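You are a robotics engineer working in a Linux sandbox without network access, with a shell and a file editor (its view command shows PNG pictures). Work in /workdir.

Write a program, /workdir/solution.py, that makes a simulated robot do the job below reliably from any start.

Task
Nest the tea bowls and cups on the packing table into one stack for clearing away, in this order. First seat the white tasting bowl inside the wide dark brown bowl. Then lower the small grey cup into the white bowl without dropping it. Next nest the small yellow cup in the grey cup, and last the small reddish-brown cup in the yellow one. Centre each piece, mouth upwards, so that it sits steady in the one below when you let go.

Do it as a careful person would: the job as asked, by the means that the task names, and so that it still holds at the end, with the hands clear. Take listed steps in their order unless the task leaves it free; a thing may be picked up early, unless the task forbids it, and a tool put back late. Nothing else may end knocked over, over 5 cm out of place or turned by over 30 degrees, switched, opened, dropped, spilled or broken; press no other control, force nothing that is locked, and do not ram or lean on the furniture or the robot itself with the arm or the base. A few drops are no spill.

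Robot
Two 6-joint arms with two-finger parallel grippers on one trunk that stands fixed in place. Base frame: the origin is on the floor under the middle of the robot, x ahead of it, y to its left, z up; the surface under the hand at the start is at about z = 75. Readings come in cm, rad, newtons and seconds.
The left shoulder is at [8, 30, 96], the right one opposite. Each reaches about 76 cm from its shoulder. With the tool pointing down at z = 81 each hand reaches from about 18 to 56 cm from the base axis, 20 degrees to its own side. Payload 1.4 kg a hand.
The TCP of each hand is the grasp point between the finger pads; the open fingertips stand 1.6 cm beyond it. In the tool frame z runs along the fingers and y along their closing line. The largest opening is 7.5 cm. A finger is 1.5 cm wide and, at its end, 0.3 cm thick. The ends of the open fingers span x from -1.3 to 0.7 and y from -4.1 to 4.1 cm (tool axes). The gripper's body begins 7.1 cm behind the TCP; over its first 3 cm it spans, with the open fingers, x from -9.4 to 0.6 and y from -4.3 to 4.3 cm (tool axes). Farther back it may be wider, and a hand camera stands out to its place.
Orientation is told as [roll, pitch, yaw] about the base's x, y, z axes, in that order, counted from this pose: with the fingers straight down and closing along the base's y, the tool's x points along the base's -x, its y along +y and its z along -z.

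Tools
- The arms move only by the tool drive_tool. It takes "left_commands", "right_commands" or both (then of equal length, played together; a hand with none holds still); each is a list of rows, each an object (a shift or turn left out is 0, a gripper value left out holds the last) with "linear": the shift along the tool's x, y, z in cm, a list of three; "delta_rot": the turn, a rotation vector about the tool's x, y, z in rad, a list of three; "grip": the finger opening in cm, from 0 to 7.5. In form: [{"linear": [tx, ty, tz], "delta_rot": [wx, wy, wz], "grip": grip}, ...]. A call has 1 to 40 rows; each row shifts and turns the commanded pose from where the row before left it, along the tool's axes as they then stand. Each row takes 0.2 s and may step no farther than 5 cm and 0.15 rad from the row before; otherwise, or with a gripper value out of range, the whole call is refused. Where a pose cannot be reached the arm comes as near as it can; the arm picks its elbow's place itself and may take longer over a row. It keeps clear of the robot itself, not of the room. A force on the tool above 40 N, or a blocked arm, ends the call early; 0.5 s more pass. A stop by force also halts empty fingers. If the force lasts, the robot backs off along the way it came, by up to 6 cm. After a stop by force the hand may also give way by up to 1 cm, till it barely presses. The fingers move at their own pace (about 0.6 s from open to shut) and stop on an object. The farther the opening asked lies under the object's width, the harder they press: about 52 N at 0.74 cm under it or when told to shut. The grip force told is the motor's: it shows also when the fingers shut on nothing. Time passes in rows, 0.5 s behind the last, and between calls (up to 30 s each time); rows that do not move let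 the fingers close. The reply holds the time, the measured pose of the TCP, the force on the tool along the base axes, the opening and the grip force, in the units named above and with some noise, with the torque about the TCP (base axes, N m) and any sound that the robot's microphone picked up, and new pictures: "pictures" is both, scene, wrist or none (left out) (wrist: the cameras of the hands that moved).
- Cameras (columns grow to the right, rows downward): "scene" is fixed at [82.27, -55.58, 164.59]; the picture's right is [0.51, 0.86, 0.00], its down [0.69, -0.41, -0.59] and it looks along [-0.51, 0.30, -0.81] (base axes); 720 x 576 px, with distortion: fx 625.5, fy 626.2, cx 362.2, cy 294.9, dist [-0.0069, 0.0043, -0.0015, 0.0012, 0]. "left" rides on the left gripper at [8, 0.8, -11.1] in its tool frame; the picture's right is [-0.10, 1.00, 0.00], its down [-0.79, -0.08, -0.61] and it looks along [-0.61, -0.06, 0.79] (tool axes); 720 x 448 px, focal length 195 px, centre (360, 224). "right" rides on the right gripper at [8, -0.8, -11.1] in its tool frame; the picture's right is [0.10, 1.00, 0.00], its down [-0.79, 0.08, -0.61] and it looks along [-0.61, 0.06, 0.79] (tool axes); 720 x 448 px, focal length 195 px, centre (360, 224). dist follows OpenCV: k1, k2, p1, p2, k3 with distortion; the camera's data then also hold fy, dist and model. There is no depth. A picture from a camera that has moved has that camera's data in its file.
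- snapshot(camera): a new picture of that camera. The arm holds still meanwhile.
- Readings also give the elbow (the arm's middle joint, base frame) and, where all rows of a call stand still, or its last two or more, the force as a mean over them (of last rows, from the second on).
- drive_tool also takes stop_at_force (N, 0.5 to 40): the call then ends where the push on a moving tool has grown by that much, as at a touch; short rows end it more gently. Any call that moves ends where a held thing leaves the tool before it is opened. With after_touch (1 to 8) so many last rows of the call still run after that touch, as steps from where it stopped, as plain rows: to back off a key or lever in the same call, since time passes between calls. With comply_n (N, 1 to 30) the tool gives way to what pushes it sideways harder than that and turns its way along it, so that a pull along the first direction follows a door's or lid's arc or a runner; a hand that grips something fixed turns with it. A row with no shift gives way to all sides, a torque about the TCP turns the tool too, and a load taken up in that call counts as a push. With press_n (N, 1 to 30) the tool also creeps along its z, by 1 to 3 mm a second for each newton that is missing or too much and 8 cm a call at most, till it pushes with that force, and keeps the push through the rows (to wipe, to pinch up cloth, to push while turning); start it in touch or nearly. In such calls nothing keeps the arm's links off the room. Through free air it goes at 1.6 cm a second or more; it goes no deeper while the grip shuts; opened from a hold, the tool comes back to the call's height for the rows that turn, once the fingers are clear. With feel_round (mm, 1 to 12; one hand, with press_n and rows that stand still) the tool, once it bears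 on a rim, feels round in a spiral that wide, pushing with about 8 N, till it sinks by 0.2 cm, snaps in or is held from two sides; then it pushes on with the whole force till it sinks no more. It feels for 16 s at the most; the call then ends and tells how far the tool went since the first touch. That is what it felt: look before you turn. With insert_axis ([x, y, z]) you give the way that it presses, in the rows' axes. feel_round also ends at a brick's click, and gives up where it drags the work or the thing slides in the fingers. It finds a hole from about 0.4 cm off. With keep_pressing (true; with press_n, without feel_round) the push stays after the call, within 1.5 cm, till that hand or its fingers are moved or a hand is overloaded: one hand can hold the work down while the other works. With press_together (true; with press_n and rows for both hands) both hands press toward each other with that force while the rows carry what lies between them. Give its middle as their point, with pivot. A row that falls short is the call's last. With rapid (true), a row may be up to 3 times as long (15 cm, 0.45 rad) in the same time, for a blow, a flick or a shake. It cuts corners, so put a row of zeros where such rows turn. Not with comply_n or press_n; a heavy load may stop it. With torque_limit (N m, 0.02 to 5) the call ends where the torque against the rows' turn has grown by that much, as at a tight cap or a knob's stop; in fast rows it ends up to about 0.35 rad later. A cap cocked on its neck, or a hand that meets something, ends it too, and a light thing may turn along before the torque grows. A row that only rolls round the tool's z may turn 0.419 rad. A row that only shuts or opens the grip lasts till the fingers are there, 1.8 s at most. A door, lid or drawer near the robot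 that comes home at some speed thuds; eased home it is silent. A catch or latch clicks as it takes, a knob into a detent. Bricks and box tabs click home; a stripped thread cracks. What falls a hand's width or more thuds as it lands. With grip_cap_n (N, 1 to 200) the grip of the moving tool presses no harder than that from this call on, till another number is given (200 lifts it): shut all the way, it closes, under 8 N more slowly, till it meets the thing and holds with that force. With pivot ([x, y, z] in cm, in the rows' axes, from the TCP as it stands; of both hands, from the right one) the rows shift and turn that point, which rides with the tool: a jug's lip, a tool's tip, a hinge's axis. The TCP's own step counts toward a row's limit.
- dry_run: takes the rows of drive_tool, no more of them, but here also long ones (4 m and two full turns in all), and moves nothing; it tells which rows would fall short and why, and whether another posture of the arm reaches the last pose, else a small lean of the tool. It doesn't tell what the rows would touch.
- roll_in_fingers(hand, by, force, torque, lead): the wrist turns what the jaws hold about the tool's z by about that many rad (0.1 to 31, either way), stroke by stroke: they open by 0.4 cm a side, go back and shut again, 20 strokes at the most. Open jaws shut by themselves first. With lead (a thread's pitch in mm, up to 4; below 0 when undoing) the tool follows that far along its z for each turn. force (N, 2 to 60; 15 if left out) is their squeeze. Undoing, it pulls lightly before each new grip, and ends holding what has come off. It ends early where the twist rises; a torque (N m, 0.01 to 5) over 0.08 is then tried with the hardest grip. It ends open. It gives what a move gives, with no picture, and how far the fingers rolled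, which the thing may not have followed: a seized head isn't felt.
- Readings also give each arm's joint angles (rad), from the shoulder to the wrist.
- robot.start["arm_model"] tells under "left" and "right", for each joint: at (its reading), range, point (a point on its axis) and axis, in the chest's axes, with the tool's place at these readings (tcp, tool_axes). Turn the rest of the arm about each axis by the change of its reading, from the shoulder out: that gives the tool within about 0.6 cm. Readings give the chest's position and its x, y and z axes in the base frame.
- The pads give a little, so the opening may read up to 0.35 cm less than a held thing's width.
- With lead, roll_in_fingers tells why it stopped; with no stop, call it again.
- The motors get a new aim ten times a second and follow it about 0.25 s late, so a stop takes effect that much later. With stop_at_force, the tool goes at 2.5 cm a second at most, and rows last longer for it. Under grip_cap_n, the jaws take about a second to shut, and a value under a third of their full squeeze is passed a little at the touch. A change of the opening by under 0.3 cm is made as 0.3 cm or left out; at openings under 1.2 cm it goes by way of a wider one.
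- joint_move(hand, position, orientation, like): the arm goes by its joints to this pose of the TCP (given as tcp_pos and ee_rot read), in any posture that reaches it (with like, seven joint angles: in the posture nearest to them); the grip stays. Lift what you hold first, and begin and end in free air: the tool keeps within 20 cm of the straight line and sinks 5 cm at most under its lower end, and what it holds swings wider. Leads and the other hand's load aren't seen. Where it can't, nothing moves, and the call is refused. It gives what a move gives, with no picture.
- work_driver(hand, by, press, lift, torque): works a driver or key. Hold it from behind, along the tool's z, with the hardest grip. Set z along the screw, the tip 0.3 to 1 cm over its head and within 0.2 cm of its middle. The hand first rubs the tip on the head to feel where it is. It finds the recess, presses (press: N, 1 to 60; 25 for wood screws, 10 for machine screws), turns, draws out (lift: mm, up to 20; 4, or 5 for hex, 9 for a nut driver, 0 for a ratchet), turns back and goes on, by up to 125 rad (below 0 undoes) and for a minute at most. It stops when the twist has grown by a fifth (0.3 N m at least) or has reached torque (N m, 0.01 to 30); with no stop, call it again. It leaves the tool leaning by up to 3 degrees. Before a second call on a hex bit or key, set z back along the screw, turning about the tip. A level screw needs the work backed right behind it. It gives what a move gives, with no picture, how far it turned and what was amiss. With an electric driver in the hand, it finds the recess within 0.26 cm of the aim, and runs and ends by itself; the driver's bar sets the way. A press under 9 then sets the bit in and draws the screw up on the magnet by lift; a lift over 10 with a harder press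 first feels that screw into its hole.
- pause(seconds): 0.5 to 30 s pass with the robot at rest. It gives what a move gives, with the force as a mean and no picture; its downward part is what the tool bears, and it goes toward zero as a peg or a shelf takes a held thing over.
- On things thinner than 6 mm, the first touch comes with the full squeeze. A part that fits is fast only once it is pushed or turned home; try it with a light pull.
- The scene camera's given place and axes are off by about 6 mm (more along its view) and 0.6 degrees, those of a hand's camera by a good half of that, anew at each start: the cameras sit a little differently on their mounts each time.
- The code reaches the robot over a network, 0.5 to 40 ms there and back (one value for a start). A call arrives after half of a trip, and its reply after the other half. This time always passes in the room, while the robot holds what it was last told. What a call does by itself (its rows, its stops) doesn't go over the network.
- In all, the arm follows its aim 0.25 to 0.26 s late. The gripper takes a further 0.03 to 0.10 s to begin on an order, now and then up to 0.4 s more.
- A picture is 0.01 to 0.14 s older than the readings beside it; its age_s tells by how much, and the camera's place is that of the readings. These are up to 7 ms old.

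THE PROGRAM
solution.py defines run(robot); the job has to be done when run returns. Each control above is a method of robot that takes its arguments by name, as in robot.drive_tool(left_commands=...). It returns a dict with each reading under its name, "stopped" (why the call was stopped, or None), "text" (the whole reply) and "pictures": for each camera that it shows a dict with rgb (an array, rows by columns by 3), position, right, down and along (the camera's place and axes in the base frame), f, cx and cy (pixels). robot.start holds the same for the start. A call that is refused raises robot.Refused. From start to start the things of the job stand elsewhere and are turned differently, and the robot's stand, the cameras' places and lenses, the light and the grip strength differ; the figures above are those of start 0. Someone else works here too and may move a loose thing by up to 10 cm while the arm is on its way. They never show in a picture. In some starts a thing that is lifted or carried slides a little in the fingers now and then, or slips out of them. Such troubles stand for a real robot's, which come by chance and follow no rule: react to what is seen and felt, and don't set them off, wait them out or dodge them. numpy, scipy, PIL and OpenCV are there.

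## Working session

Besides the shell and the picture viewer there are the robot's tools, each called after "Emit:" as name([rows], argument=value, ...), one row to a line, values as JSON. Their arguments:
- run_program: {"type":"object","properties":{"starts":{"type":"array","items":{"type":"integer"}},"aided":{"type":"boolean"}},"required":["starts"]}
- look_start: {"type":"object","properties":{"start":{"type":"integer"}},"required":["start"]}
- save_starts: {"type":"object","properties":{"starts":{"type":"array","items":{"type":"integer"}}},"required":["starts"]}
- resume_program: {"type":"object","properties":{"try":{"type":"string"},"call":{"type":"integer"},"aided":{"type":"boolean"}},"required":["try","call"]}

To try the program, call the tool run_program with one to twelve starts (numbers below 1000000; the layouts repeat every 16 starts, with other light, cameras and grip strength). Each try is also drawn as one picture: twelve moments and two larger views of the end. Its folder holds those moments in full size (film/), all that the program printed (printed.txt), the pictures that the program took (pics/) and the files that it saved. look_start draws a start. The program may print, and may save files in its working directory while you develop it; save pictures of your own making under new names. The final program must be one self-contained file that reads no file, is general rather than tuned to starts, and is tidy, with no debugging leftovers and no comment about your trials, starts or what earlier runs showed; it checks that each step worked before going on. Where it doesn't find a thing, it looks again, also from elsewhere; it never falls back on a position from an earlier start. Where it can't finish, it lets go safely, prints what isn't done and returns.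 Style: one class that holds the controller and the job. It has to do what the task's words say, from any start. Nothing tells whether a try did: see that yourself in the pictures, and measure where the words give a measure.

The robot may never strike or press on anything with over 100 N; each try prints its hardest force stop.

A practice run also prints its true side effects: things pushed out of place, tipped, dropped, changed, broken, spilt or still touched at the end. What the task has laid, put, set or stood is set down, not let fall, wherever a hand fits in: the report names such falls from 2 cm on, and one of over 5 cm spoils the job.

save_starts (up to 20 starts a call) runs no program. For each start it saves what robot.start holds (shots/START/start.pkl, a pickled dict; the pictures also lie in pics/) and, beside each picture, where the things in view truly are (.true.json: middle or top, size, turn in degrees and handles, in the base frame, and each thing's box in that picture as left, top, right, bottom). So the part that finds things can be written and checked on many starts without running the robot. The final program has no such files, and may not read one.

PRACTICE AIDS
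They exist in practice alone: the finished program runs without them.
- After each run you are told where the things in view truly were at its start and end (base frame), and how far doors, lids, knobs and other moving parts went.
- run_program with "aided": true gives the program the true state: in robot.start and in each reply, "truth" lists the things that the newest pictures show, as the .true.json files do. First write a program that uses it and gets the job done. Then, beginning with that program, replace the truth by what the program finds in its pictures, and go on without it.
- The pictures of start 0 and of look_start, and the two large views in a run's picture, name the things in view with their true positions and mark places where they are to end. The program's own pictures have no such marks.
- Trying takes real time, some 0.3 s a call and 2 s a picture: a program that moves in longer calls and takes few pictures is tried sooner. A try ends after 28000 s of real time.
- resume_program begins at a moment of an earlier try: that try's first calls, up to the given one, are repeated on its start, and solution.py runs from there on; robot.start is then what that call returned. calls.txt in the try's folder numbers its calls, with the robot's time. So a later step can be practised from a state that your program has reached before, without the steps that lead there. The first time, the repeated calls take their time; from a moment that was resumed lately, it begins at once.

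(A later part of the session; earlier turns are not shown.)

Emit:
run_program(starts=[850000,860001,870002,880003,890004,900005,910006,920007,930008,940009,950010,960011])

```text
start 850000: the program ran to its end; ended at 210 s after 103 calls; force stops 0; side effects: none; picture: runs/052_start850000/film.png
truly, at the start (base frame, cm): tasting bowl middle [38.2, -11.9, 77.3], turned 15.0 degrees; slop bowl middle [42.4, -41.3, 78.1], turned -4.0 degrees; tea cup middle [58.8, -20.6, 76.7], turned 90.0 degrees; tea cup middle [45.8, -53.9, 76.7], turned -80.0 degrees; tea cup middle [55.1, -41.9, 76.7], turned -103.0 degrees; display turntable plug middle [37.0, 49.0, 85.0], turned 90.0 degrees; display turntable cord middle [40.6, 44.7, 76.6]; turntable plate middle [53.5, 37.0, 79.0], turned to -0.0 degrees (shut 0.0, open 360.0); tea cloth middle [41.9, 11.3, 75.1], its own corners [[48.0, -0.9, 75.1], [51.4, 20.6, 75.1], [36.4, 23.2, 75.1], [33.0, 1.8, 75.2]], 100% lying open; display turntable middle [54.8, 37.0, 76.7], turned 90.0 degrees; teapot lid middle [52.5, -17.0, 81.0], turned 122.0 degrees; teapot middle [51.9, -17.7, 77.8], turned 52.0 degrees; tea jar middle [56.7, -31.3, 78.3], turned 90.0 degrees; worn gift box lid middle [60.7, 5.2, 82.0], turned 92.0 degrees
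truly, at the end (base frame, cm): tasting bowl middle [42.2, -41.4, 77.9], turned -34.0 degrees; slop bowl middle [42.4, -41.3, 78.1], turned -4.0 degrees; tea cup middle [42.1, -41.3, 77.8], turned 61.0 degrees; tea cup middle [42.1, -41.4, 79.8], turned -66.0 degrees; tea cup middle [42.1, -41.3, 81.8], turned -104.0 degrees; display turntable plug middle [37.0, 49.0, 85.0], turned 90.0 degrees; teapot lid middle [52.5, -17.0, 81.0], turned 122.0 degrees; tea jar middle [56.7, -31.3, 78.3], turned 90.0 degrees; teapot middle [51.9, -17.7, 77.8], turned 51.0 degrees; display turntable cord middle [40.6, 44.7, 76.6]; cork stopper middle [64.1, -33.3, 81.6], turned 90.0 degrees; turntable plate middle [53.5, 37.0, 79.0], turned to -0.0 degrees (shut 0.0, open 360.0); tea cloth middle [41.9, 11.3, 75.1], its own corners [[48.0, -0.9, 75.1], [51.4, 20.6, 75.1], [36.4, 23.2, 75.1], [33.0, 1.8, 75.2]], 100% lying open; tea caddy middle [64.1, -33.3, 78.2], turned 90.0 degrees; display turntable middle [54.8, 37.0, 76.7], turned 90.0 degrees; teapot lid middle [60.2, -11.0, 81.2], turned 162.0 degrees
truly, parts that move: turntable plate turns from 0 (shut) to 360 (open) degrees: -0 at the start, -0 to -0 on the way, -0 at the end; ink pad lid turns from 0 (shut) to 180 (open) degrees: 180 at the start, 180 to 180 on the way, 180 at the end; dial turns from 0 (shut) to 355 (open) degrees: 0 at the start, 0 to 0 on the way, 0 at the end
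The white bowl is 0.3 cm off centre, +0.0 cm above its seat and tilted by 0 degrees.
The grey cup is 0.1 cm off centre, -0.1 cm above its seat and tilted by 1 degrees.
The yellow cup is 0.0 cm off centre, -0.0 cm above its seat and tilted by 1 degrees.
The reddish-brown cup is 0.2 cm off centre, +0.2 cm above its seat and tilted by 2 degrees.
The stack is complete.

start 860001: the program ran to its end; ended at 198 s after 98 calls; force stops 0; side effects: none; picture: runs/052_start860001/film.png
truly, at the start (base frame, cm): tasting bowl middle [38.4, -18.1, 77.3], turned -172.0 degrees; slop bowl middle [41.3, -37.4, 78.1], turned -178.0 degrees; tea cup middle [58.8, -20.6, 76.7], turned 90.0 degrees; tea cup middle [42.6, -50.4, 76.7], turned -175.0 degrees; tea cup middle [55.8, -46.8, 76.7], turned -178.0 degrees; display turntable plug middle [37.0, 49.0, 85.0], turned 90.0 degrees; display turntable cord middle [40.6, 44.8, 76.6]; turntable plate middle [53.5, 37.0, 79.0], turned to -0.0 degrees (shut 0.0, open 360.0); tea cloth middle [41.9, 11.4, 75.1], its own corners [[48.0, -0.8, 75.1], [51.4, 20.6, 75.1], [36.4, 23.2, 75.1], [33.0, 1.8, 75.2]], 100% lying open; display turntable middle [54.8, 37.0, 76.7], turned 90.0 degrees; teapot lid middle [52.5, -17.0, 81.0], turned 122.0 degrees; teapot middle [51.9, -17.7, 77.8], turned 52.0 degrees; tea jar middle [56.7, -31.3, 78.3], turned 90.0 degrees; turntable key middle [63.0, 37.0, 77.5], slid to -0.0 (shut 0.0, open 0.2); cork stopper middle [64.1, -33.3, 81.6], turned 90.0 degrees; teapot lid middle [60.2, -10.9, 81.2], turned 162.0 degrees
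truly, at the end (base frame, cm): tasting bowl middle [41.4, -37.3, 77.9], turned 155.0 degrees; slop bowl middle [41.3, -37.4, 78.1], turned -178.0 degrees; tea cup middle [41.3, -37.2, 77.8], turned 67.0 degrees; tea cup middle [41.3, -37.2, 79.8], turned -156.0 degrees; tea cup middle [41.3, -37.2, 81.9], turned -170.0 degrees; display turntable plug middle [37.0, 49.0, 85.0], turned 90.0 degrees; teapot lid middle [52.5, -17.0, 81.0], turned 122.0 degrees; tea jar middle [56.7, -31.3, 78.3], turned 90.0 degrees; display turntable cord middle [40.6, 44.8, 76.6]; teapot middle [51.9, -17.7, 77.8], turned 51.0 degrees; turntable plate middle [53.5, 37.0, 79.0], turned to -0.0 degrees (shut 0.0, open 360.0); tea cloth middle [41.9, 11.4, 75.1], its own corners [[48.0, -0.8, 75.1], [51.4, 20.6, 75.1], [36.4, 23.2, 75.1], [33.0, 1.8, 75.2]], 100% lying open; cork stopper middle [64.1, -33.3, 81.6], turned 90.0 degrees; display turntable middle [54.8, 37.0, 76.7], turned 90.0 degrees; tea caddy middle [64.1, -33.3, 78.2], turned 90.0 degrees; clay teapot lid middle [66.9, -26.2, 80.7], turned 90.0 degrees
truly, parts that move: turntable plate turns from 0 (shut) to 360 (open) degrees: -0 at the start, -0 to -0 on the way, -0 at the end; turntable key slides from 0 (shut) to 2 (open) mm: -0 at the start, -0 to -0 on the way, -0 at the end; ink pad lid turns from 0 (shut) to 180 (open) degrees: 180 at the start, 180 to 180 on the way, 180 at the end; dial turns from 0 (shut) to 355 (open) degrees: 0 at the start, 0 to 0 on the way, 0 at the end
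The white bowl is 0.1 cm off centre, -0.1 cm above its seat and tilted by 0 degrees.
The grey cup is 0.2 cm off centre, -0.0 cm above its seat and tilted by 2 degrees.
The yellow cup is 0.1 cm off centre, -0.0 cm above its seat and tilted by 4 degrees.
The reddish-brown cup is 0.1 cm off centre, +0.2 cm above its seat and tilted by 1 degrees.
The stack is complete.

start 870002: the program ran to its end; ended at 210 s after 103 calls; force stops 0; side effects: none; picture: runs/052_start870002/film.png
truly, at the start (base frame, cm): tasting bowl middle [39.0, -15.0, 77.3], turned 90.0 degrees; slop bowl middle [40.0, -36.0, 78.1], turned -156.0 degrees; tea cup middle [58.8, -20.6, 76.7], turned 90.0 degrees; tea cup middle [38.4, -52.8, 76.7], turned 106.0 degrees; tea cup middle [57.1, -46.3, 76.7], turned 29.0 degrees; display turntable plug middle [37.0, 49.0, 85.0], turned 90.0 degrees; display turntable cord middle [40.6, 44.7, 76.6]; turntable plate middle [53.5, 37.0, 79.0], turned to -0.0 degrees (shut 0.0, open 360.0); tea cloth middle [41.9, 11.3, 75.1], its own corners [[48.0, -0.9, 75.1], [51.4, 20.6, 75.1], [36.4, 23.2, 75.1], [33.0, 1.8, 75.2]], 100% lying open; tea jar middle [56.7, -31.3, 78.3], turned 90.0 degrees; display turntable middle [54.8, 37.0, 76.7], turned 90.0 degrees; teapot lid middle [52.5, -17.0, 81.0], turned 122.0 degrees; teapot middle [51.9, -17.7, 77.8], turned 52.0 degrees; cork stopper middle [64.1, -33.3, 81.6], turned 90.0 degrees; rubber stamp middle [42.0, -65.0, 78.9], turned 90.0 degrees; tea caddy middle [64.1, -33.3, 78.2], turned 90.0 degrees
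truly, at the end (base frame, cm): tasting bowl middle [40.0, -36.2, 77.9], turned 52.0 degrees; slop bowl middle [40.0, -36.0, 78.1], turned -156.0 degrees; tea cup middle [40.2, -36.3, 77.8], turned 69.0 degrees; tea cup middle [40.2, -36.3, 79.7], turned 129.0 degrees; tea cup middle [40.2, -36.3, 81.6], turned 37.0 degrees; display turntable plug middle [37.0, 49.0, 85.0], turned 90.0 degrees; teapot lid middle [52.4, -17.0, 81.0], turned 122.0 degrees; display turntable cord middle [40.6, 44.7, 76.6]; tea jar middle [56.7, -31.3, 78.3], turned 90.0 degrees; teapot middle [51.9, -17.7, 77.8], turned 51.0 degrees; turntable plate middle [53.5, 37.0, 79.0], turned to -0.0 degrees (shut 0.0, open 360.0); tea cloth middle [41.9, 11.3, 75.1], its own corners [[48.0, -0.9, 75.1], [51.4, 20.6, 75.1], [36.4, 23.2, 75.1], [33.0, 1.8, 75.2]], 100% lying open; cork stopper middle [64.1, -33.3, 81.6], turned 90.0 degrees; display turntable middle [54.8, 37.0, 76.7], turned 90.0 degrees; tea caddy middle [64.1, -33.3, 78.2], turned 90.0 degrees; clay teapot lid middle [66.9, -26.3, 80.7], turned 90.0 degrees
truly, parts that move: turntable plate turns from 0 (shut) to 360 (open) degrees: -0 at the start, -0 to -0 on the way, -0 at the end; ink pad lid turns from 0 (shut) to 180 (open) degrees: 180 at the start, 180 to 180 on the way, 180 at the end; dial turns from 0 (shut) to 355 (open) degrees: 0 at the start, 0 to 0 on the way, 0 at the end
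The white bowl is 0.2 cm off centre, -0.1 cm above its seat and tilted by 0 degrees.
The grey cup is 0.2 cm off centre, -0.1 cm above its seat and tilted by 2 degrees.
The yellow cup is 0.0 cm off centre, +0.0 cm above its seat and tilted by 1 degrees.
The reddish-brown cup is 0.1 cm off centre, +0.1 cm above its seat and tilted by 2 degrees.
The stack is complete.

start 880003: the program ran to its end; ended at 221 s after 110 calls; force stops 0; side effects: none; picture: runs/052_start880003/film.png
truly, at the start (base frame, cm): tasting bowl middle [39.0, -15.0, 77.3], turned 90.0 degrees; slop bowl middle [39.0, -39.3, 78.1], turned 172.0 degrees; tea cup middle [58.8, -20.6, 76.7], turned 90.0 degrees; tea cup middle [39.3, -55.1, 76.7], turned -149.0 degrees; tea cup middle [54.5, -42.5, 76.7], turned 85.0 degrees; display turntable plug middle [37.0, 49.0, 85.0], turned 90.0 degrees; display turntable cord middle [40.6, 44.8, 76.6]; turntable plate middle [53.5, 37.0, 79.0], turned to -0.0 degrees (shut 0.0, open 360.0); tea cloth middle [41.9, 11.4, 75.1], its own corners [[48.0, -0.8, 75.1], [51.4, 20.6, 75.1], [36.4, 23.2, 75.1], [33.0, 1.8, 75.2]], 100% lying open; display turntable middle [54.8, 37.0, 76.7], turned 90.0 degrees; teapot lid middle [52.5, -17.0, 81.0], turned 122.0 degrees; tea jar middle [56.7, -31.3, 78.3], turned 90.0 degrees; teapot middle [51.9, -17.7, 77.8], turned 52.0 degrees; rubber stamp middle [42.0, -65.0, 78.9], turned 90.0 degrees; cork stopper middle [64.1, -33.3, 81.6], turned 90.0 degrees; worn gift box lid middle [60.7, 5.3, 82.0], turned 92.0 degrees
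truly, at the end (base frame, cm): tasting bowl middle [39.0, -39.3, 77.9], turned 50.0 degrees; slop bowl middle [39.0, -39.3, 78.1], turned 172.0 degrees; tea cup middle [38.9, -39.2, 77.8], turned 65.0 degrees; tea cup middle [38.9, -39.2, 79.8], turned -128.0 degrees; tea cup middle [38.9, -39.2, 81.7], turned 83.0 degrees; display turntable plug middle [37.0, 49.0, 85.0], turned 90.0 degrees; teapot lid middle [52.5, -17.0, 81.0], turned 122.0 degrees; tea jar middle [56.7, -31.3, 78.3], turned 90.0 degrees; teapot middle [51.9, -17.7, 77.8], turned 52.0 degrees; display turntable cord middle [40.6, 44.8, 76.6]; turntable plate middle [53.5, 37.0, 79.0], turned to -0.0 degrees (shut 0.0, open 360.0); cork stopper middle [64.1, -33.3, 81.6], turned 90.0 degrees; tea cloth middle [41.9, 11.4, 75.1], its own corners [[48.0, -0.8, 75.1], [51.4, 20.6, 75.1], [36.4, 23.2, 75.1], [33.0, 1.8, 75.2]], 100% lying open; display turntable middle [54.8, 37.0, 76.7], turned 90.0 degrees; tea caddy middle [64.1, -33.3, 78.2], turned 90.0 degrees; clay teapot lid middle [66.9, -26.2, 80.7], turned 90.0 degrees
truly, parts that move: turntable plate turns from 0 (shut) to 360 (open) degrees: -0 at the start, -0 to -0 on the way, -0 at the end; ink pad lid turns from 0 (shut) to 180 (open) degrees: 180 at the start, 180 to 180 on the way, 180 at the end; dial turns from 0 (shut) to 355 (open) degrees: 0 at the start, 0 to 0 on the way, 0 at the end
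The white bowl is 0.1 cm off centre, +0.1 cm above its seat and tilted by 0 degrees.
The grey cup is 0.1 cm off centre, -0.1 cm above its seat and tilted by 0 degrees.
The yellow cup is 0.0 cm off centre, +0.1 cm above its seat and tilted by 3 degrees.
The reddish-brown cup is 0.1 cm off centre, +0.0 cm above its seat and tilted by 2 degrees.
The stack is complete.

start 890004: the program ran to its end; ended at 222 s after 111 calls; force stops 0; side effects: none; picture: runs/052_start890004/film.png
truly, at the start (base frame, cm): tasting bowl middle [38.2, -14.4, 77.3], turned 26.0 degrees; slop bowl middle [39.0, -38.8, 78.1], turned -3.0 degrees; tea cup middle [58.8, -25.6, 76.7], turned 90.0 degrees; tea cup middle [39.7, -55.8, 76.7], turned 152.0 degrees; tea cup middle [55.5, -49.5, 76.7], turned -55.0 degrees; display turntable plug middle [37.0, 44.0, 85.0], turned 90.0 degrees; display turntable cord middle [40.6, 39.8, 76.6]; turntable plate middle [53.5, 32.0, 79.0], turned to -0.0 degrees (shut 0.0, open 360.0); display turntable middle [54.8, 32.0, 76.7], turned 90.0 degrees; teapot lid middle [52.5, -22.0, 81.0], turned 122.0 degrees; tea cloth middle [41.9, 6.4, 75.1], its own corners [[48.0, -5.8, 75.1], [51.4, 15.6, 75.1], [36.4, 18.2, 75.1], [33.0, -3.2, 75.2]], 100% lying open; teapot middle [51.9, -22.7, 77.8], turned 52.0 degrees; kettle base plug middle [37.0, 66.0, 85.0], turned 90.0 degrees; tea jar middle [56.7, -36.3, 78.3], turned 90.0 degrees; teapot lid middle [60.2, -15.9, 81.2], turned 162.0 degrees; cork stopper middle [64.1, -38.3, 81.6], turned 90.0 degrees
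truly, at the end (base frame, cm): tasting bowl middle [39.1, -38.8, 77.9], turned -4.0 degrees; slop bowl middle [39.0, -38.8, 78.1], turned -3.0 degrees; tea cup middle [39.2, -38.9, 77.8], turned 71.0 degrees; tea cup middle [39.2, -38.9, 79.8], turned 173.0 degrees; tea cup middle [39.3, -38.9, 81.9], turned -50.0 degrees; display turntable plug middle [37.0, 44.0, 85.0], turned 90.0 degrees; teapot lid middle [52.5, -22.0, 81.0], turned 122.0 degrees; teapot middle [51.9, -22.7, 77.8], turned 52.0 degrees; tea jar middle [56.7, -36.3, 78.3], turned 90.0 degrees; turntable plate middle [53.5, 32.0, 79.0], turned to -0.0 degrees (shut 0.0, open 360.0); display turntable middle [54.8, 32.0, 76.7], turned 90.0 degrees; cork stopper middle [64.1, -38.3, 81.6], turned 90.0 degrees; teapot lid middle [60.2, -15.9, 81.2], turned 162.0 degrees; teapot middle [59.2, -16.0, 77.9], turned 3.0 degrees; tea caddy middle [64.1, -38.3, 78.2], turned 90.0 degrees; tea cloth middle [41.9, 6.4, 75.1], its own corners [[48.0, -5.8, 75.1], [51.4, 15.6, 75.1], [36.4, 18.2, 75.1], [33.0, -3.2, 75.2]], 100% lying open
truly, parts that move: turntable plate turns from 0 (shut) to 360 (open) degrees: -0 at the start, -0 to -0 on the way, -0 at the end; ink pad lid turns from 0 (shut) to 180 (open) degrees: 180 at the start, 180 to 180 on the way, 180 at the end; dial turns from 0 (shut) to 355 (open) degrees: 0 at the start, 0 to 0 on the way, 0 at the end
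The white bowl is 0.1 cm off centre, -0.0 cm above its seat and tilted by 1 degrees.
The grey cup is 0.3 cm off centre, -0.2 cm above its seat and tilted by 1 degrees.
The yellow cup is 0.1 cm off centre, +0.1 cm above its seat and tilted by 3 degrees.
The reddish-brown cup is 0.2 cm off centre, +0.3 cm above its seat and tilted by 1 degrees.
The stack is complete.

start 900005: the program ran to its end; ended at 206 s after 102 calls; force stops 0; side effects: none; picture: runs/052_start900005/film.png
truly, at the start (base frame, cm): tasting bowl middle [38.0, -17.4, 77.3], turned 177.0 degrees; slop bowl middle [40.1, -34.2, 78.1], turned -178.0 degrees; tea cup middle [58.8, -20.6, 76.7], turned 90.0 degrees; tea cup middle [40.4, -51.3, 76.7], turned -65.0 degrees; tea cup middle [52.7, -45.7, 76.7], turned -159.0 degrees; display turntable plug middle [37.0, 49.0, 85.0], turned 90.0 degrees; display turntable cord middle [40.6, 44.7, 76.6]; turntable plate middle [53.5, 37.0, 79.0], turned to -0.0 degrees (shut 0.0, open 360.0); tea cloth middle [41.9, 11.3, 75.1], its own corners [[48.0, -0.9, 75.1], [51.4, 20.6, 75.1], [36.4, 23.2, 75.1], [33.0, 1.8, 75.2]], 100% lying open; tea jar middle [56.7, -31.3, 78.3], turned 90.0 degrees; display turntable middle [54.8, 37.0, 76.7], turned 90.0 degrees; teapot lid middle [52.5, -17.0, 81.0], turned 122.0 degrees; rubber stamp middle [42.0, -65.0, 78.9], turned 90.0 degrees; teapot middle [51.9, -17.7, 77.8], turned 52.0 degrees; cork stopper middle [64.1, -33.3, 81.6], turned 90.0 degrees; tea caddy middle [64.1, -33.3, 78.2], turned 90.0 degrees
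truly, at the end (base frame, cm): tasting bowl middle [40.1, -34.2, 77.9], turned 152.0 degrees; slop bowl middle [40.1, -34.2, 78.1], turned -178.0 degrees; tea cup middle [39.9, -34.2, 77.8], turned 74.0 degrees; tea cup middle [40.0, -34.2, 79.7], turned -45.0 degrees; tea cup middle [39.8, -34.1, 81.8], turned -147.0 degrees; display turntable plug middle [37.0, 49.0, 85.0], turned 90.0 degrees; teapot lid middle [52.5, -17.0, 81.0], turned 122.0 degrees; display turntable cord middle [40.6, 44.7, 76.6]; tea jar middle [56.7, -31.3, 78.3], turned 90.0 degrees; teapot middle [51.9, -17.7, 77.8], turned 51.0 degrees; turntable plate middle [53.5, 37.0, 79.0], turned to -0.0 degrees (shut 0.0, open 360.0); tea cloth middle [41.9, 11.3, 75.1], its own corners [[48.0, -0.9, 75.1], [51.4, 20.6, 75.1], [36.4, 23.2, 75.1], [33.0, 1.8, 75.2]], 100% lying open; cork stopper middle [64.1, -33.3, 81.6], turned 90.0 degrees; display turntable middle [54.8, 37.0, 76.7], turned 90.0 degrees; tea caddy middle [64.1, -33.3, 78.2], turned 90.0 degrees; clay teapot lid middle [66.9, -26.3, 80.7], turned 90.0 degrees
truly, parts that move: turntable plate turns from 0 (shut) to 360 (open) degrees: -0 at the start, -0 to -0 on the way, -0 at the end; ink pad lid turns from 0 (shut) to 180 (open) degrees: 180 at the start, 180 to 180 on the way, 180 at the end
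The white bowl is 0.1 cm off centre, +0.0 cm above its seat and tilted by 1 degrees.
The grey cup is 0.3 cm off centre, -0.1 cm above its seat and tilted by 2 degrees.
The yellow cup is 0.0 cm off centre, +0.0 cm above its seat and tilted by 2 degrees.
The reddish-brown cup is 0.2 cm off centre, +0.1 cm above its seat and tilted by 1 degrees.
The stack is complete.

start 910006: the program ran to its end; ended at 214 s after 104 calls; force stops 0; side effects: none; picture: runs/052_start910006/film.png
truly, at the start (base frame, cm): tasting bowl middle [38.0, -14.4, 77.3], turned 76.0 degrees; slop bowl middle [38.9, -40.9, 78.1], turned 85.0 degrees; tea cup middle [58.8, -20.6, 76.7], turned 90.0 degrees; tea cup middle [44.3, -54.7, 76.7], turned 107.0 degrees; tea cup middle [56.4, -43.7, 76.7], turned -139.0 degrees; tea cloth middle [41.9, 11.3, 75.1], its own corners [[48.0, -0.9, 75.1], [51.4, 20.6, 75.1], [36.4, 23.2, 75.1], [33.0, 1.8, 75.2]], 100% lying open; teapot lid middle [52.5, -17.0, 81.0], turned 122.0 degrees; worn gift box lid middle [60.7, 5.2, 82.0], turned 92.0 degrees; teapot middle [51.9, -17.7, 77.8], turned 52.0 degrees; tea jar middle [56.7, -31.3, 78.3], turned 90.0 degrees; teapot lid middle [60.2, -11.0, 81.2], turned 162.0 degrees; teapot middle [59.2, -11.0, 77.9], turned 2.0 degrees; worn gift box middle [60.7, 5.2, 78.9], turned 92.0 degrees; cork stopper middle [64.1, -33.3, 81.6], turned 90.0 degrees; rubber stamp middle [42.0, -65.0, 78.9], turned 90.0 degrees; tea caddy middle [64.1, -33.3, 78.2], turned 90.0 degrees
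truly, at the end (base frame, cm): tasting bowl middle [39.0, -40.8, 77.9], turned 32.0 degrees; slop bowl middle [38.9, -40.9, 78.1], turned 84.0 degrees; tea cup middle [38.9, -40.7, 77.8], turned 62.0 degrees; tea cup middle [38.9, -40.7, 79.7], turned 122.0 degrees; tea cup middle [38.9, -40.7, 81.7], turned -143.0 degrees; teapot lid middle [52.5, -17.0, 81.0], turned 122.0 degrees; tea jar middle [56.7, -31.3, 78.3], turned 90.0 degrees; tea cloth middle [41.9, 11.3, 75.1], its own corners [[48.0, -0.9, 75.1], [51.4, 20.6, 75.1], [36.4, 23.2, 75.1], [33.0, 1.8, 75.2]], 100% lying open; teapot middle [51.9, -17.7, 77.8], turned 52.0 degrees; cork stopper middle [64.1, -33.3, 81.6], turned 90.0 degrees; tea caddy middle [64.1, -33.3, 78.2], turned 90.0 degrees; teapot lid middle [60.2, -11.0, 81.2], turned 162.0 degrees; clay teapot lid middle [66.9, -26.3, 80.7], turned 90.0 degrees; worn gift box lid middle [60.7, 5.2, 82.0], turned 92.0 degrees; clay teapot middle [65.9, -26.0, 77.7], turned -16.0 degrees; teapot middle [59.2, -11.0, 77.9], turned 2.0 degrees
truly, parts that move: ink pad lid turns from 0 (shut) to 180 (open) degrees: 180 at the start, 180 to 180 on the way, 180 at the end; dial turns from 0 (shut) to 355 (open) degrees: 0 at the start, 0 to 0 on the way, 0 at the end
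The white bowl is 0.1 cm off centre, +0.0 cm above its seat and tilted by 0 degrees.
The grey cup is 0.1 cm off centre, -0.1 cm above its seat and tilted by 1 degrees.
The yellow cup is 0.1 cm off centre, +0.0 cm above its seat and tilted by 2 degrees.
The reddish-brown cup is 0.1 cm off centre, +0.0 cm above its seat and tilted by 1 degrees.
The stack is complete.

start 920007: the program ran to its end; ended at 222 s after 109 calls; force stops 0; side effects: none; picture: runs/052_start920007/film.png
truly, at the start (base frame, cm): tasting bowl middle [38.9, -9.4, 77.3], turned -84.0 degrees; slop bowl middle [39.3, -37.2, 78.1], turned 45.0 degrees; tea cup middle [58.8, -20.6, 76.7], turned 90.0 degrees; tea cup middle [46.0, -54.1, 76.7], turned -169.0 degrees; tea cup middle [57.0, -43.7, 76.7], turned -100.0 degrees; display turntable plug middle [37.0, 49.0, 85.0], turned 90.0 degrees; display turntable cord middle [40.6, 44.7, 76.6]; turntable plate middle [53.5, 37.0, 79.0], turned to -0.0 degrees (shut 0.0, open 360.0); tea cloth middle [41.9, 11.3, 75.1], its own corners [[48.0, -0.9, 75.1], [51.4, 20.6, 75.1], [36.4, 23.2, 75.1], [33.0, 1.8, 75.2]], 100% lying open; display turntable middle [54.8, 37.0, 76.7], turned 90.0 degrees; rubber stamp middle [42.0, -65.0, 78.9], turned 90.0 degrees; tea jar middle [56.7, -31.3, 78.3], turned 90.0 degrees; teapot lid middle [52.5, -17.0, 81.0], turned 122.0 degrees; turntable key middle [63.0, 37.0, 77.5], slid to -0.0 (shut 0.0, open 0.2); teapot middle [51.9, -17.7, 77.8], turned 52.0 degrees; worn gift box lid middle [60.7, 5.2, 82.0], turned 92.0 degrees
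truly, at the end (base frame, cm): tasting bowl middle [39.3, -37.3, 77.9], turned -124.0 degrees; slop bowl middle [39.3, -37.2, 78.1], turned 45.0 degrees; tea cup middle [39.3, -37.4, 77.8], turned 62.0 degrees; tea cup middle [39.3, -37.3, 79.7], turned -149.0 degrees; tea cup middle [39.3, -37.4, 81.7], turned -96.0 degrees; display turntable plug middle [37.0, 49.0, 85.0], turned 90.0 degrees; teapot lid middle [52.3, -17.0, 81.0], turned 121.0 degrees; display turntable cord middle [40.6, 44.7, 76.6]; tea jar middle [56.7, -31.3, 78.3], turned 90.0 degrees; teapot middle [51.7, -17.7, 77.8], turned 50.0 degrees; turntable plate middle [53.5, 37.0, 79.0], turned to -0.0 degrees (shut 0.0, open 360.0); tea cloth middle [41.9, 11.3, 75.1], its own corners [[48.0, -0.9, 75.1], [51.4, 20.6, 75.1], [36.4, 23.2, 75.1], [33.0, 1.8, 75.2]], 100% lying open; cork stopper middle [64.1, -33.3, 81.6], turned 90.0 degrees; display turntable middle [54.8, 37.0, 76.7], turned 90.0 degrees; tea caddy middle [64.1, -33.3, 78.2], turned 90.0 degrees; clay teapot lid middle [66.9, -26.3, 80.7], turned 90.0 degrees
truly, parts that move: turntable plate turns from 0 (shut) to 360 (open) degrees: -0 at the start, -0 to -0 on the way, -0 at the end; turntable key slides from 0 (shut) to 2 (open) mm: -0 at the start, -0 to -0 on the way, -0 at the end; ink pad lid turns from 0 (shut) to 180 (open) degrees: 180 at the start, 180 to 180 on the way, 180 at the end; dial turns from 0 (shut) to 355 (open) degrees: 0 at the start, 0 to 0 on the way, 0 at the end
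The white bowl is 0.1 cm off centre, +0.0 cm above its seat and tilted by 0 degrees.
The grey cup is 0.2 cm off centre, -0.1 cm above its seat and tilted by 1 degrees.
The yellow cup is 0.2 cm off centre, -0.0 cm above its seat and tilted by 1 degrees.
The reddish-brown cup is 0.2 cm off centre, +0.2 cm above its seat and tilted by 1 degrees.
The stack is complete.

start 930008: the program ran to its end; ended at 236 s after 113 calls; force stops 0; side effects: none; picture: runs/052_start930008/film.png
truly, at the start (base frame, cm): tasting bowl middle [43.4, -6.6, 77.3], turned 170.0 degrees; slop bowl middle [47.7, -37.1, 78.1], turned -87.0 degrees; tea cup middle [63.8, -20.6, 76.7], turned 90.0 degrees; tea cup middle [43.8, -50.5, 76.7], turned -140.0 degrees; tea cup middle [61.3, -44.9, 76.7], turned -176.0 degrees; display turntable plug middle [42.0, 49.0, 85.0], turned 90.0 degrees; display turntable cord middle [45.6, 44.8, 76.6]; tea cloth middle [46.9, 11.4, 75.1], its own corners [[53.0, -0.8, 75.1], [56.4, 20.6, 75.1], [41.4, 23.2, 75.1], [38.0, 1.8, 75.2]], 100% lying open; turntable plate middle [58.5, 37.0, 79.0], turned to -0.0 degrees (shut 0.0, open 360.0); display turntable middle [59.8, 37.0, 76.7], turned 90.0 degrees; teapot lid middle [57.5, -17.0, 81.0], turned 122.0 degrees; teapot middle [56.9, -17.7, 77.8], turned 52.0 degrees; tea jar middle [61.7, -31.3, 78.3], turned 90.0 degrees; cork stopper middle [69.1, -33.3, 81.6], turned 90.0 degrees
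truly, at the end (base frame, cm): tasting bowl middle [47.8, -37.0, 77.9], turned 128.0 degrees; slop bowl middle [47.7, -37.1, 78.1], turned -87.0 degrees; tea cup middle [47.8, -37.1, 77.8], turned 73.0 degrees; tea cup middle [47.8, -37.1, 79.8], turned -119.0 degrees; tea cup middle [47.8, -37.1, 81.8], turned -173.0 degrees; display turntable plug middle [42.0, 49.0, 85.0], turned 90.0 degrees; display turntable cord middle [45.6, 44.8, 76.6]; teapot lid middle [57.5, -17.0, 81.0], turned 122.0 degrees; tea jar middle [61.7, -31.3, 78.3], turned 90.0 degrees; teapot middle [56.9, -17.7, 77.8], turned 51.0 degrees; tea cloth middle [46.9, 11.4, 75.1], its own corners [[53.0, -0.8, 75.1], [56.4, 20.6, 75.1], [41.4, 23.2, 75.1], [38.0, 1.8, 75.2]], 100% lying open; turntable plate middle [58.5, 37.0, 79.0], turned to -0.0 degrees (shut 0.0, open 360.0); display turntable middle [59.8, 37.0, 76.7], turned 90.0 degrees; cork stopper middle [69.1, -33.3, 81.6], turned 90.0 degrees; tea caddy middle [69.1, -33.3, 78.2], turned 90.0 degrees; rubber stamp middle [47.0, -65.0, 78.9], turned 90.0 degrees
truly, parts that move: turntable plate turns from 0 (shut) to 360 (open) degrees: -0 at the start, -0 to -0 on the way, -0 at the end; ink pad lid turns from 0 (shut) to 180 (open) degrees: 180 at the start, 180 to 180 on the way, 180 at the end; dial turns from 0 (shut) to 355 (open) degrees: 0 at the start, 0 to 0 on the way, 0 at the end; tea scale tare button slides from 0 (shut) to 2 (open) mm: -0 at the start, -0 to -0 on the way, -0 at the end
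The white bowl is 0.0 cm off centre, -0.0 cm above its seat and tilted by 0 degrees.
The grey cup is 0.1 cm off centre, -0.1 cm above its seat and tilted by 1 degrees.
The yellow cup is 0.0 cm off centre, +0.0 cm above its seat and tilted by 4 degrees.
The reddish-brown cup is 0.1 cm off centre, +0.1 cm above its seat and tilted by 2 degrees.
The stack is complete.

start 940009: the program ran to its end; ended at 213 s after 105 calls; force stops 0; side effects: none; picture: runs/052_start940009/film.png
truly, at the start (base frame, cm): tasting bowl middle [38.4, -12.4, 77.3], turned 0.0 degrees; slop bowl middle [41.6, -39.7, 78.1], turned -1.0 degrees; tea cup middle [58.8, -20.6, 76.7], turned 90.0 degrees; tea cup middle [41.0, -54.5, 76.7], turned 53.0 degrees; tea cup middle [56.2, -45.1, 76.7], turned 13.0 degrees; display turntable plug middle [37.0, 49.0, 85.0], turned 90.0 degrees; display turntable cord middle [40.6, 44.7, 76.6]; turntable plate middle [53.5, 37.0, 79.0], turned to -0.0 degrees (shut 0.0, open 360.0); tea cloth middle [41.9, 11.3, 75.1], its own corners [[48.0, -0.9, 75.1], [51.4, 20.6, 75.1], [36.4, 23.2, 75.1], [33.0, 1.8, 75.2]], 100% lying open; display turntable middle [54.8, 37.0, 76.7], turned 90.0 degrees; tea jar middle [56.7, -31.3, 78.3], turned 90.0 degrees; rubber stamp middle [42.0, -65.0, 78.9], turned 90.0 degrees; teapot lid middle [52.5, -17.0, 81.0], turned 122.0 degrees; teapot middle [51.9, -17.7, 77.8], turned 52.0 degrees; turntable key middle [63.0, 37.0, 77.5], slid to -0.0 (shut 0.0, open 0.2); cork stopper middle [64.1, -33.3, 81.6], turned 90.0 degrees
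truly, at the end (base frame, cm): tasting bowl middle [41.6, -39.6, 77.9], turned -31.0 degrees; slop bowl middle [41.6, -39.7, 78.1], turned -1.0 degrees; tea cup middle [41.6, -39.8, 77.8], turned 65.0 degrees; tea cup middle [41.7, -39.8, 79.8], turned 72.0 degrees; tea cup middle [41.7, -39.7, 81.7], turned 10.0 degrees; display turntable plug middle [37.0, 49.0, 85.0], turned 90.0 degrees; teapot lid middle [52.5, -17.0, 81.0], turned 122.0 degrees; display turntable cord middle [40.6, 44.7, 76.6]; tea jar middle [56.7, -31.3, 78.3], turned 90.0 degrees; teapot middle [51.9, -17.7, 77.8], turned 52.0 degrees; turntable plate middle [53.5, 37.0, 79.0], turned to -0.0 degrees (shut 0.0, open 360.0); tea cloth middle [41.9, 11.3, 75.1], its own corners [[48.0, -0.9, 75.1], [51.4, 20.6, 75.1], [36.4, 23.2, 75.1], [33.0, 1.8, 75.2]], 100% lying open; cork stopper middle [64.1, -33.3, 81.6], turned 90.0 degrees; display turntable middle [54.8, 37.0, 76.7], turned 90.0 degrees; tea caddy middle [64.1, -33.3, 78.2], turned 90.0 degrees; clay teapot lid middle [66.9, -26.3, 80.7], turned 90.0 degrees
truly, parts that move: turntable plate turns from 0 (shut) to 360 (open) degrees: -0 at the start, -0 to -0 on the way, -0 at the end; turntable key slides from 0 (shut) to 2 (open) mm: -0 at the start, -0 to -0 on the way, -0 at the end; ink pad lid turns from 0 (shut) to 180 (open) degrees: 180 at the start, 180 to 180 on the way, 180 at the end; dial turns from 0 (shut) to 355 (open) degrees: 0 at the start, 0 to 0 on the way, 0 at the end
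The white bowl is 0.1 cm off centre, -0.1 cm above its seat and tilted by 1 degrees.
The grey cup is 0.1 cm off centre, -0.1 cm above its seat and tilted by 1 degrees.
The yellow cup is 0.0 cm off centre, +0.1 cm above its seat and tilted by 2 degrees.
The reddish-brown cup is 0.1 cm off centre, +0.0 cm above its seat and tilted by 0 degrees.
The stack is complete.

start 950010: the program ran to its end; ended at 216 s after 107 calls; force stops 0; side effects: none; picture: runs/052_start950010/film.png
truly, at the start (base frame, cm): tasting bowl middle [39.0, -15.0, 77.3], turned 90.0 degrees; slop bowl middle [40.7, -36.3, 78.1], turned 83.0 degrees; tea cup middle [58.8, -20.6, 76.7], turned 90.0 degrees; tea cup middle [43.8, -52.3, 76.7], turned -25.0 degrees; tea cup middle [56.9, -42.4, 76.7], turned -27.0 degrees; display turntable plug middle [37.0, 49.0, 85.0], turned 90.0 degrees; display turntable cord middle [40.6, 44.7, 76.6]; turntable plate middle [53.5, 37.0, 79.0], turned to -0.0 degrees (shut 0.0, open 360.0); tea cloth middle [41.9, 11.3, 75.1], its own corners [[48.0, -0.9, 75.1], [51.4, 20.6, 75.1], [36.4, 23.2, 75.1], [33.0, 1.8, 75.2]], 100% lying open; display turntable middle [54.8, 37.0, 76.7], turned 90.0 degrees; tea jar middle [56.7, -31.3, 78.3], turned 90.0 degrees; teapot lid middle [52.5, -17.0, 81.0], turned 122.0 degrees; rubber stamp middle [42.0, -65.0, 78.9], turned 90.0 degrees; teapot middle [51.9, -17.7, 77.8], turned 52.0 degrees; cork stopper middle [64.1, -33.3, 81.6], turned 90.0 degrees; turntable key middle [63.0, 37.0, 77.5], slid to -0.0 (shut 0.0, open 0.2)
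truly, at the end (base frame, cm): tasting bowl middle [40.8, -36.2, 77.9], turned 69.0 degrees; slop bowl middle [40.7, -36.3, 78.1], turned 83.0 degrees; tea cup middle [40.6, -36.3, 77.8], turned 69.0 degrees; tea cup middle [40.6, -36.3, 79.8], turned -4.0 degrees; tea cup middle [40.6, -36.3, 81.9], turned -21.0 degrees; display turntable plug middle [37.0, 49.0, 85.0], turned 90.0 degrees; teapot lid middle [52.5, -17.0, 81.0], turned 122.0 degrees; display turntable cord middle [40.6, 44.7, 76.6]; tea jar middle [56.7, -31.3, 78.3], turned 90.0 degrees; teapot middle [51.9, -17.7, 77.8], turned 52.0 degrees; turntable plate middle [53.5, 37.0, 79.0], turned to -0.0 degrees (shut 0.0, open 360.0); tea cloth middle [41.9, 11.3, 75.1], its own corners [[48.0, -0.9, 75.1], [51.4, 20.6, 75.1], [36.4, 23.2, 75.1], [33.0, 1.8, 75.2]], 100% lying open; cork stopper middle [64.1, -33.3, 81.6], turned 90.0 degrees; display turntable middle [54.8, 37.0, 76.7], turned 90.0 degrees; tea caddy middle [64.1, -33.3, 78.2], turned 90.0 degrees; clay teapot lid middle [66.9, -26.3, 80.7], turned 90.0 degrees
truly, parts that move: turntable plate turns from 0 (shut) to 360 (open) degrees: -0 at the start, -0 to -0 on the way, -0 at the end; turntable key slides from 0 (shut) to 2 (open) mm: -0 at the start, -0 to -0 on the way, -0 at the end; ink pad lid turns from 0 (shut) to 180 (open) degrees: 180 at the start, 180 to 180 on the way, 180 at the end; dial turns from 0 (shut) to 355 (open) degrees: 0 at the start, 0 to 0 on the way, 0 at the end
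The white bowl is 0.1 cm off centre, -0.1 cm above its seat and tilted by 1 degrees.
The grey cup is 0.2 cm off centre, -0.0 cm above its seat and tilted by 1 degrees.
The yellow cup is 0.0 cm off centre, -0.0 cm above its seat and tilted by 1 degrees.
The reddish-brown cup is 0.2 cm off centre, +0.2 cm above its seat and tilted by 0 degrees.
The stack is complete.

start 960011: the program ran to its end; ended at 218 s after 109 calls; force stops 0; side effects: none; picture: runs/052_start960011/film.png
truly, at the start (base frame, cm): tasting bowl middle [38.0, -7.1, 77.3], turned 113.0 degrees; slop bowl middle [40.1, -38.3, 78.1], turned 75.0 degrees; tea cup middle [58.8, -20.6, 76.7], turned 90.0 degrees; tea cup middle [46.4, -55.3, 76.7], turned -58.0 degrees; tea cup middle [55.2, -40.8, 76.7], turned -157.0 degrees; display turntable plug middle [37.0, 49.0, 85.0], turned 90.0 degrees; display turntable cord middle [40.6, 44.8, 76.6]; turntable plate middle [53.5, 37.0, 79.0], turned to -0.0 degrees (shut 0.0, open 360.0); tea cloth middle [41.9, 11.4, 75.1], its own corners [[48.0, -0.8, 75.1], [51.4, 20.6, 75.1], [36.4, 23.2, 75.1], [33.0, 1.8, 75.2]], 100% lying open; display turntable middle [54.8, 37.0, 76.7], turned 90.0 degrees; teapot lid middle [52.5, -17.0, 81.0], turned 122.0 degrees; teapot middle [51.9, -17.7, 77.8], turned 52.0 degrees; tea jar middle [56.7, -31.3, 78.3], turned 90.0 degrees; cork stopper middle [64.1, -33.3, 81.6], turned 90.0 degrees; teapot lid middle [60.2, -10.9, 81.2], turned 162.0 degrees; worn gift box lid middle [60.7, 5.3, 82.0], turned 92.0 degrees
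truly, at the end (base frame, cm): tasting bowl middle [43.6, -31.2, 77.9], turned 75.0 degrees; slop bowl middle [43.6, -31.2, 78.1], turned 73.0 degrees; tea cup middle [43.5, -31.3, 77.8], turned 78.0 degrees; tea cup middle [43.5, -31.3, 79.8], turned -27.0 degrees; tea cup middle [43.5, -31.2, 81.8], turned -145.0 degrees; display turntable plug middle [37.0, 49.0, 85.0], turned 90.0 degrees; teapot lid middle [52.5, -17.0, 81.0], turned 122.0 degrees; display turntable cord middle [40.6, 44.8, 76.6]; tea jar middle [56.7, -31.3, 78.3], turned 90.0 degrees; teapot middle [51.9, -17.7, 77.8], turned 52.0 degrees; turntable plate middle [53.5, 37.0, 79.0], turned to -0.0 degrees (shut 0.0, open 360.0); tea cloth middle [41.9, 11.4, 75.1], its own corners [[48.0, -0.8, 75.1], [51.4, 20.6, 75.1], [36.4, 23.2, 75.1], [33.0, 1.8, 75.2]], 100% lying open; cork stopper middle [64.1, -33.3, 81.6], turned 90.0 degrees; display turntable middle [54.8, 37.0, 76.7], turned 90.0 degrees; tea caddy middle [64.1, -33.3, 78.2], turned 90.0 degrees; clay teapot lid middle [66.9, -26.2, 80.7], turned 90.0 degrees
truly, parts that move: turntable plate turns from 0 (shut) to 360 (open) degrees: -0 at the start, -0 to -0 on the way, -0 at the end; ink pad lid turns from 0 (shut) to 180 (open) degrees: 180 at the start, 180 to 180 on the way, 180 at the end; dial turns from 0 (shut) to 355 (open) degrees: 0 at the start, 0 to 0 on the way, 0 at the end
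The white bowl is 0.1 cm off centre, -0.1 cm above its seat and tilted by 0 degrees.
The grey cup is 0.1 cm off centre, -0.1 cm above its seat and tilted by 1 degrees.
The yellow cup is 0.1 cm off centre, +0.0 cm above its seat and tilted by 2 degrees.
The reddish-brown cup is 0.2 cm off centre, +0.2 cm above its seat and tilted by 1 degrees.
The stack is complete.
```

View /workdir/runs/052_start960011/film.png

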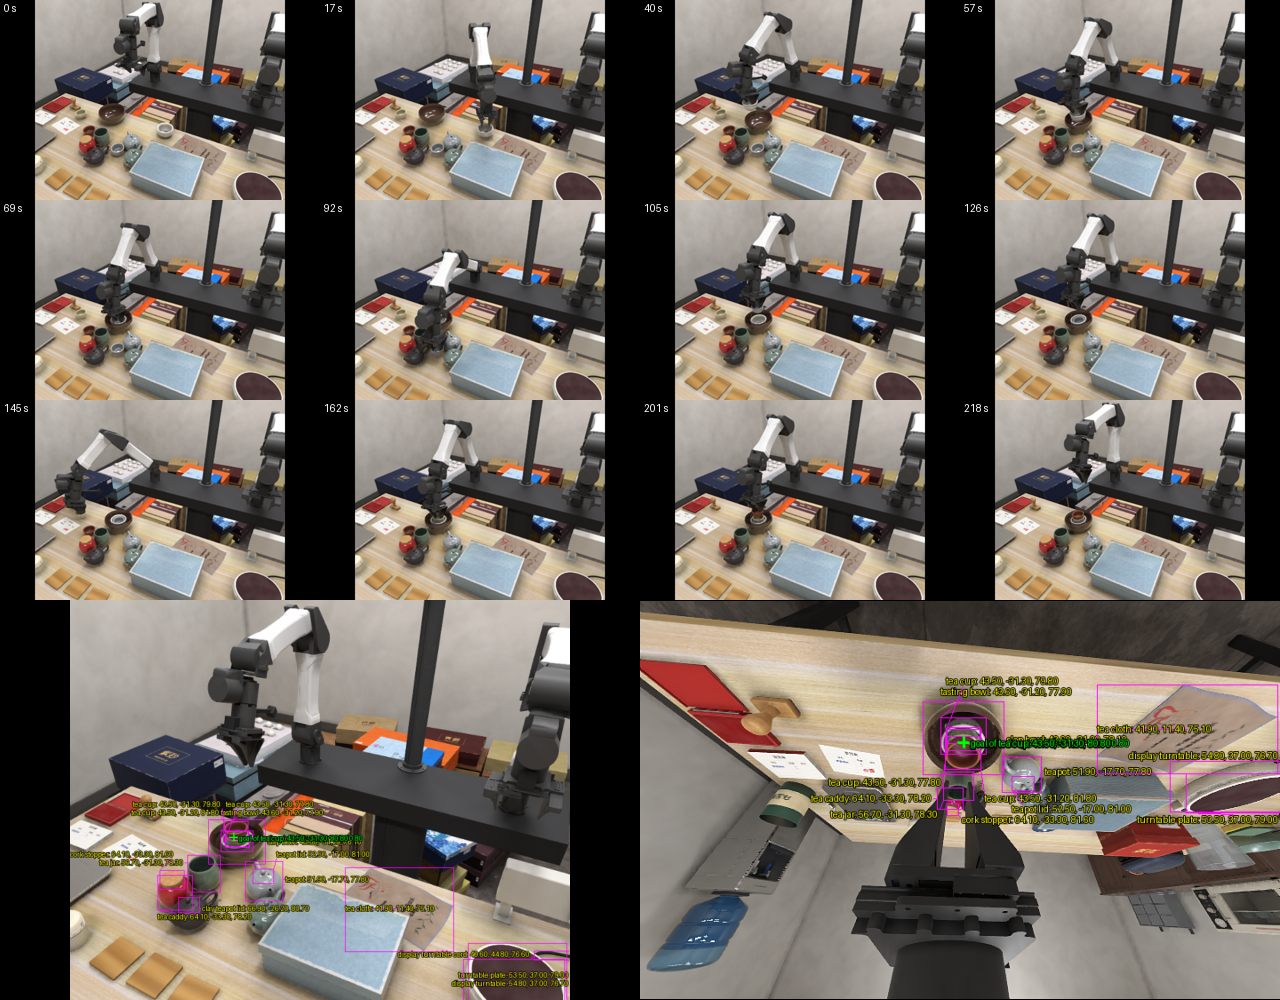

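```bash
cd /workdir; ls runs/052_start960011 runs/052_start960011/film runs/052_start960011/pics | head -70; head -30 runs/052_start960011/calls.txt | cut -c1-200
```

```text
runs/052_start960011:
calls.txt
film
film.png
pics
printed.txt
solution.py

runs/052_start960011/film:
00_0s.png
01_17s.png
02_40s.png
03_57s.png
04_69s.png
05_92s.png
06_105s.png
07_126s.png
08_145s.png
09_162s.png
10_201s.png
11_218s.png

runs/052_start960011/pics:
000_left.json
000_left.png
000_right.json
000_right.png
000_scene.json
000_scene.png
003_right.json
003_right.png
005_right.json
005_right.png
007_right.json
007_right.png
010_right.json
010_right.png
017_right.json
017_right.png
019_right.json
019_right.png
022_right.json
022_right.png
025_right.json
025_right.png
028_right.json
028_right.png
030_right.json
030_right.png
033_right.json
033_right.png
047_right.json
047_right.png
050_right.json
050_right.png
052_right.json
052_right.png
063_right.json
063_right.png
065_right.json
065_right.png
068_right.json
068_right.png
080_right.json
080_right.png
082_right.json
082_right.png
085_right.json
085_right.png
087_right.json
1 8.4 s drive_tool
2 8.4 s snapshot
3 11.6 s drive_tool
4 11.6 s snapshot
5 13.3 s drive_tool
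6 13.3 s snapshot
7 16.6 s drive_tool
8 16.7 s snapshot
9 19.2 s drive_tool
10 24.7 s drive_tool
11 28.0 s drive_tool
12 33.2 s drive_tool
13 33.2 s snapshot
14 36.9 s drive_tool
15 37.0 s snapshot
16 40.2 s drive_tool
17 40.2 s snapshot
18 43.5 s drive_tool
19 45.0 s drive_tool
20 45.0 s snapshot
21 49.2 s drive_tool
22 49.2 s snapshot
23 53.5 s drive_tool
24 53.5 s snapshot
25 56.9 s drive_tool
26 57.0 s snapshot
27 60.8 s drive_tool
28 61.8 s drive_tool
29 62.7 s drive_tool
30 63.6 s drive_tool
```

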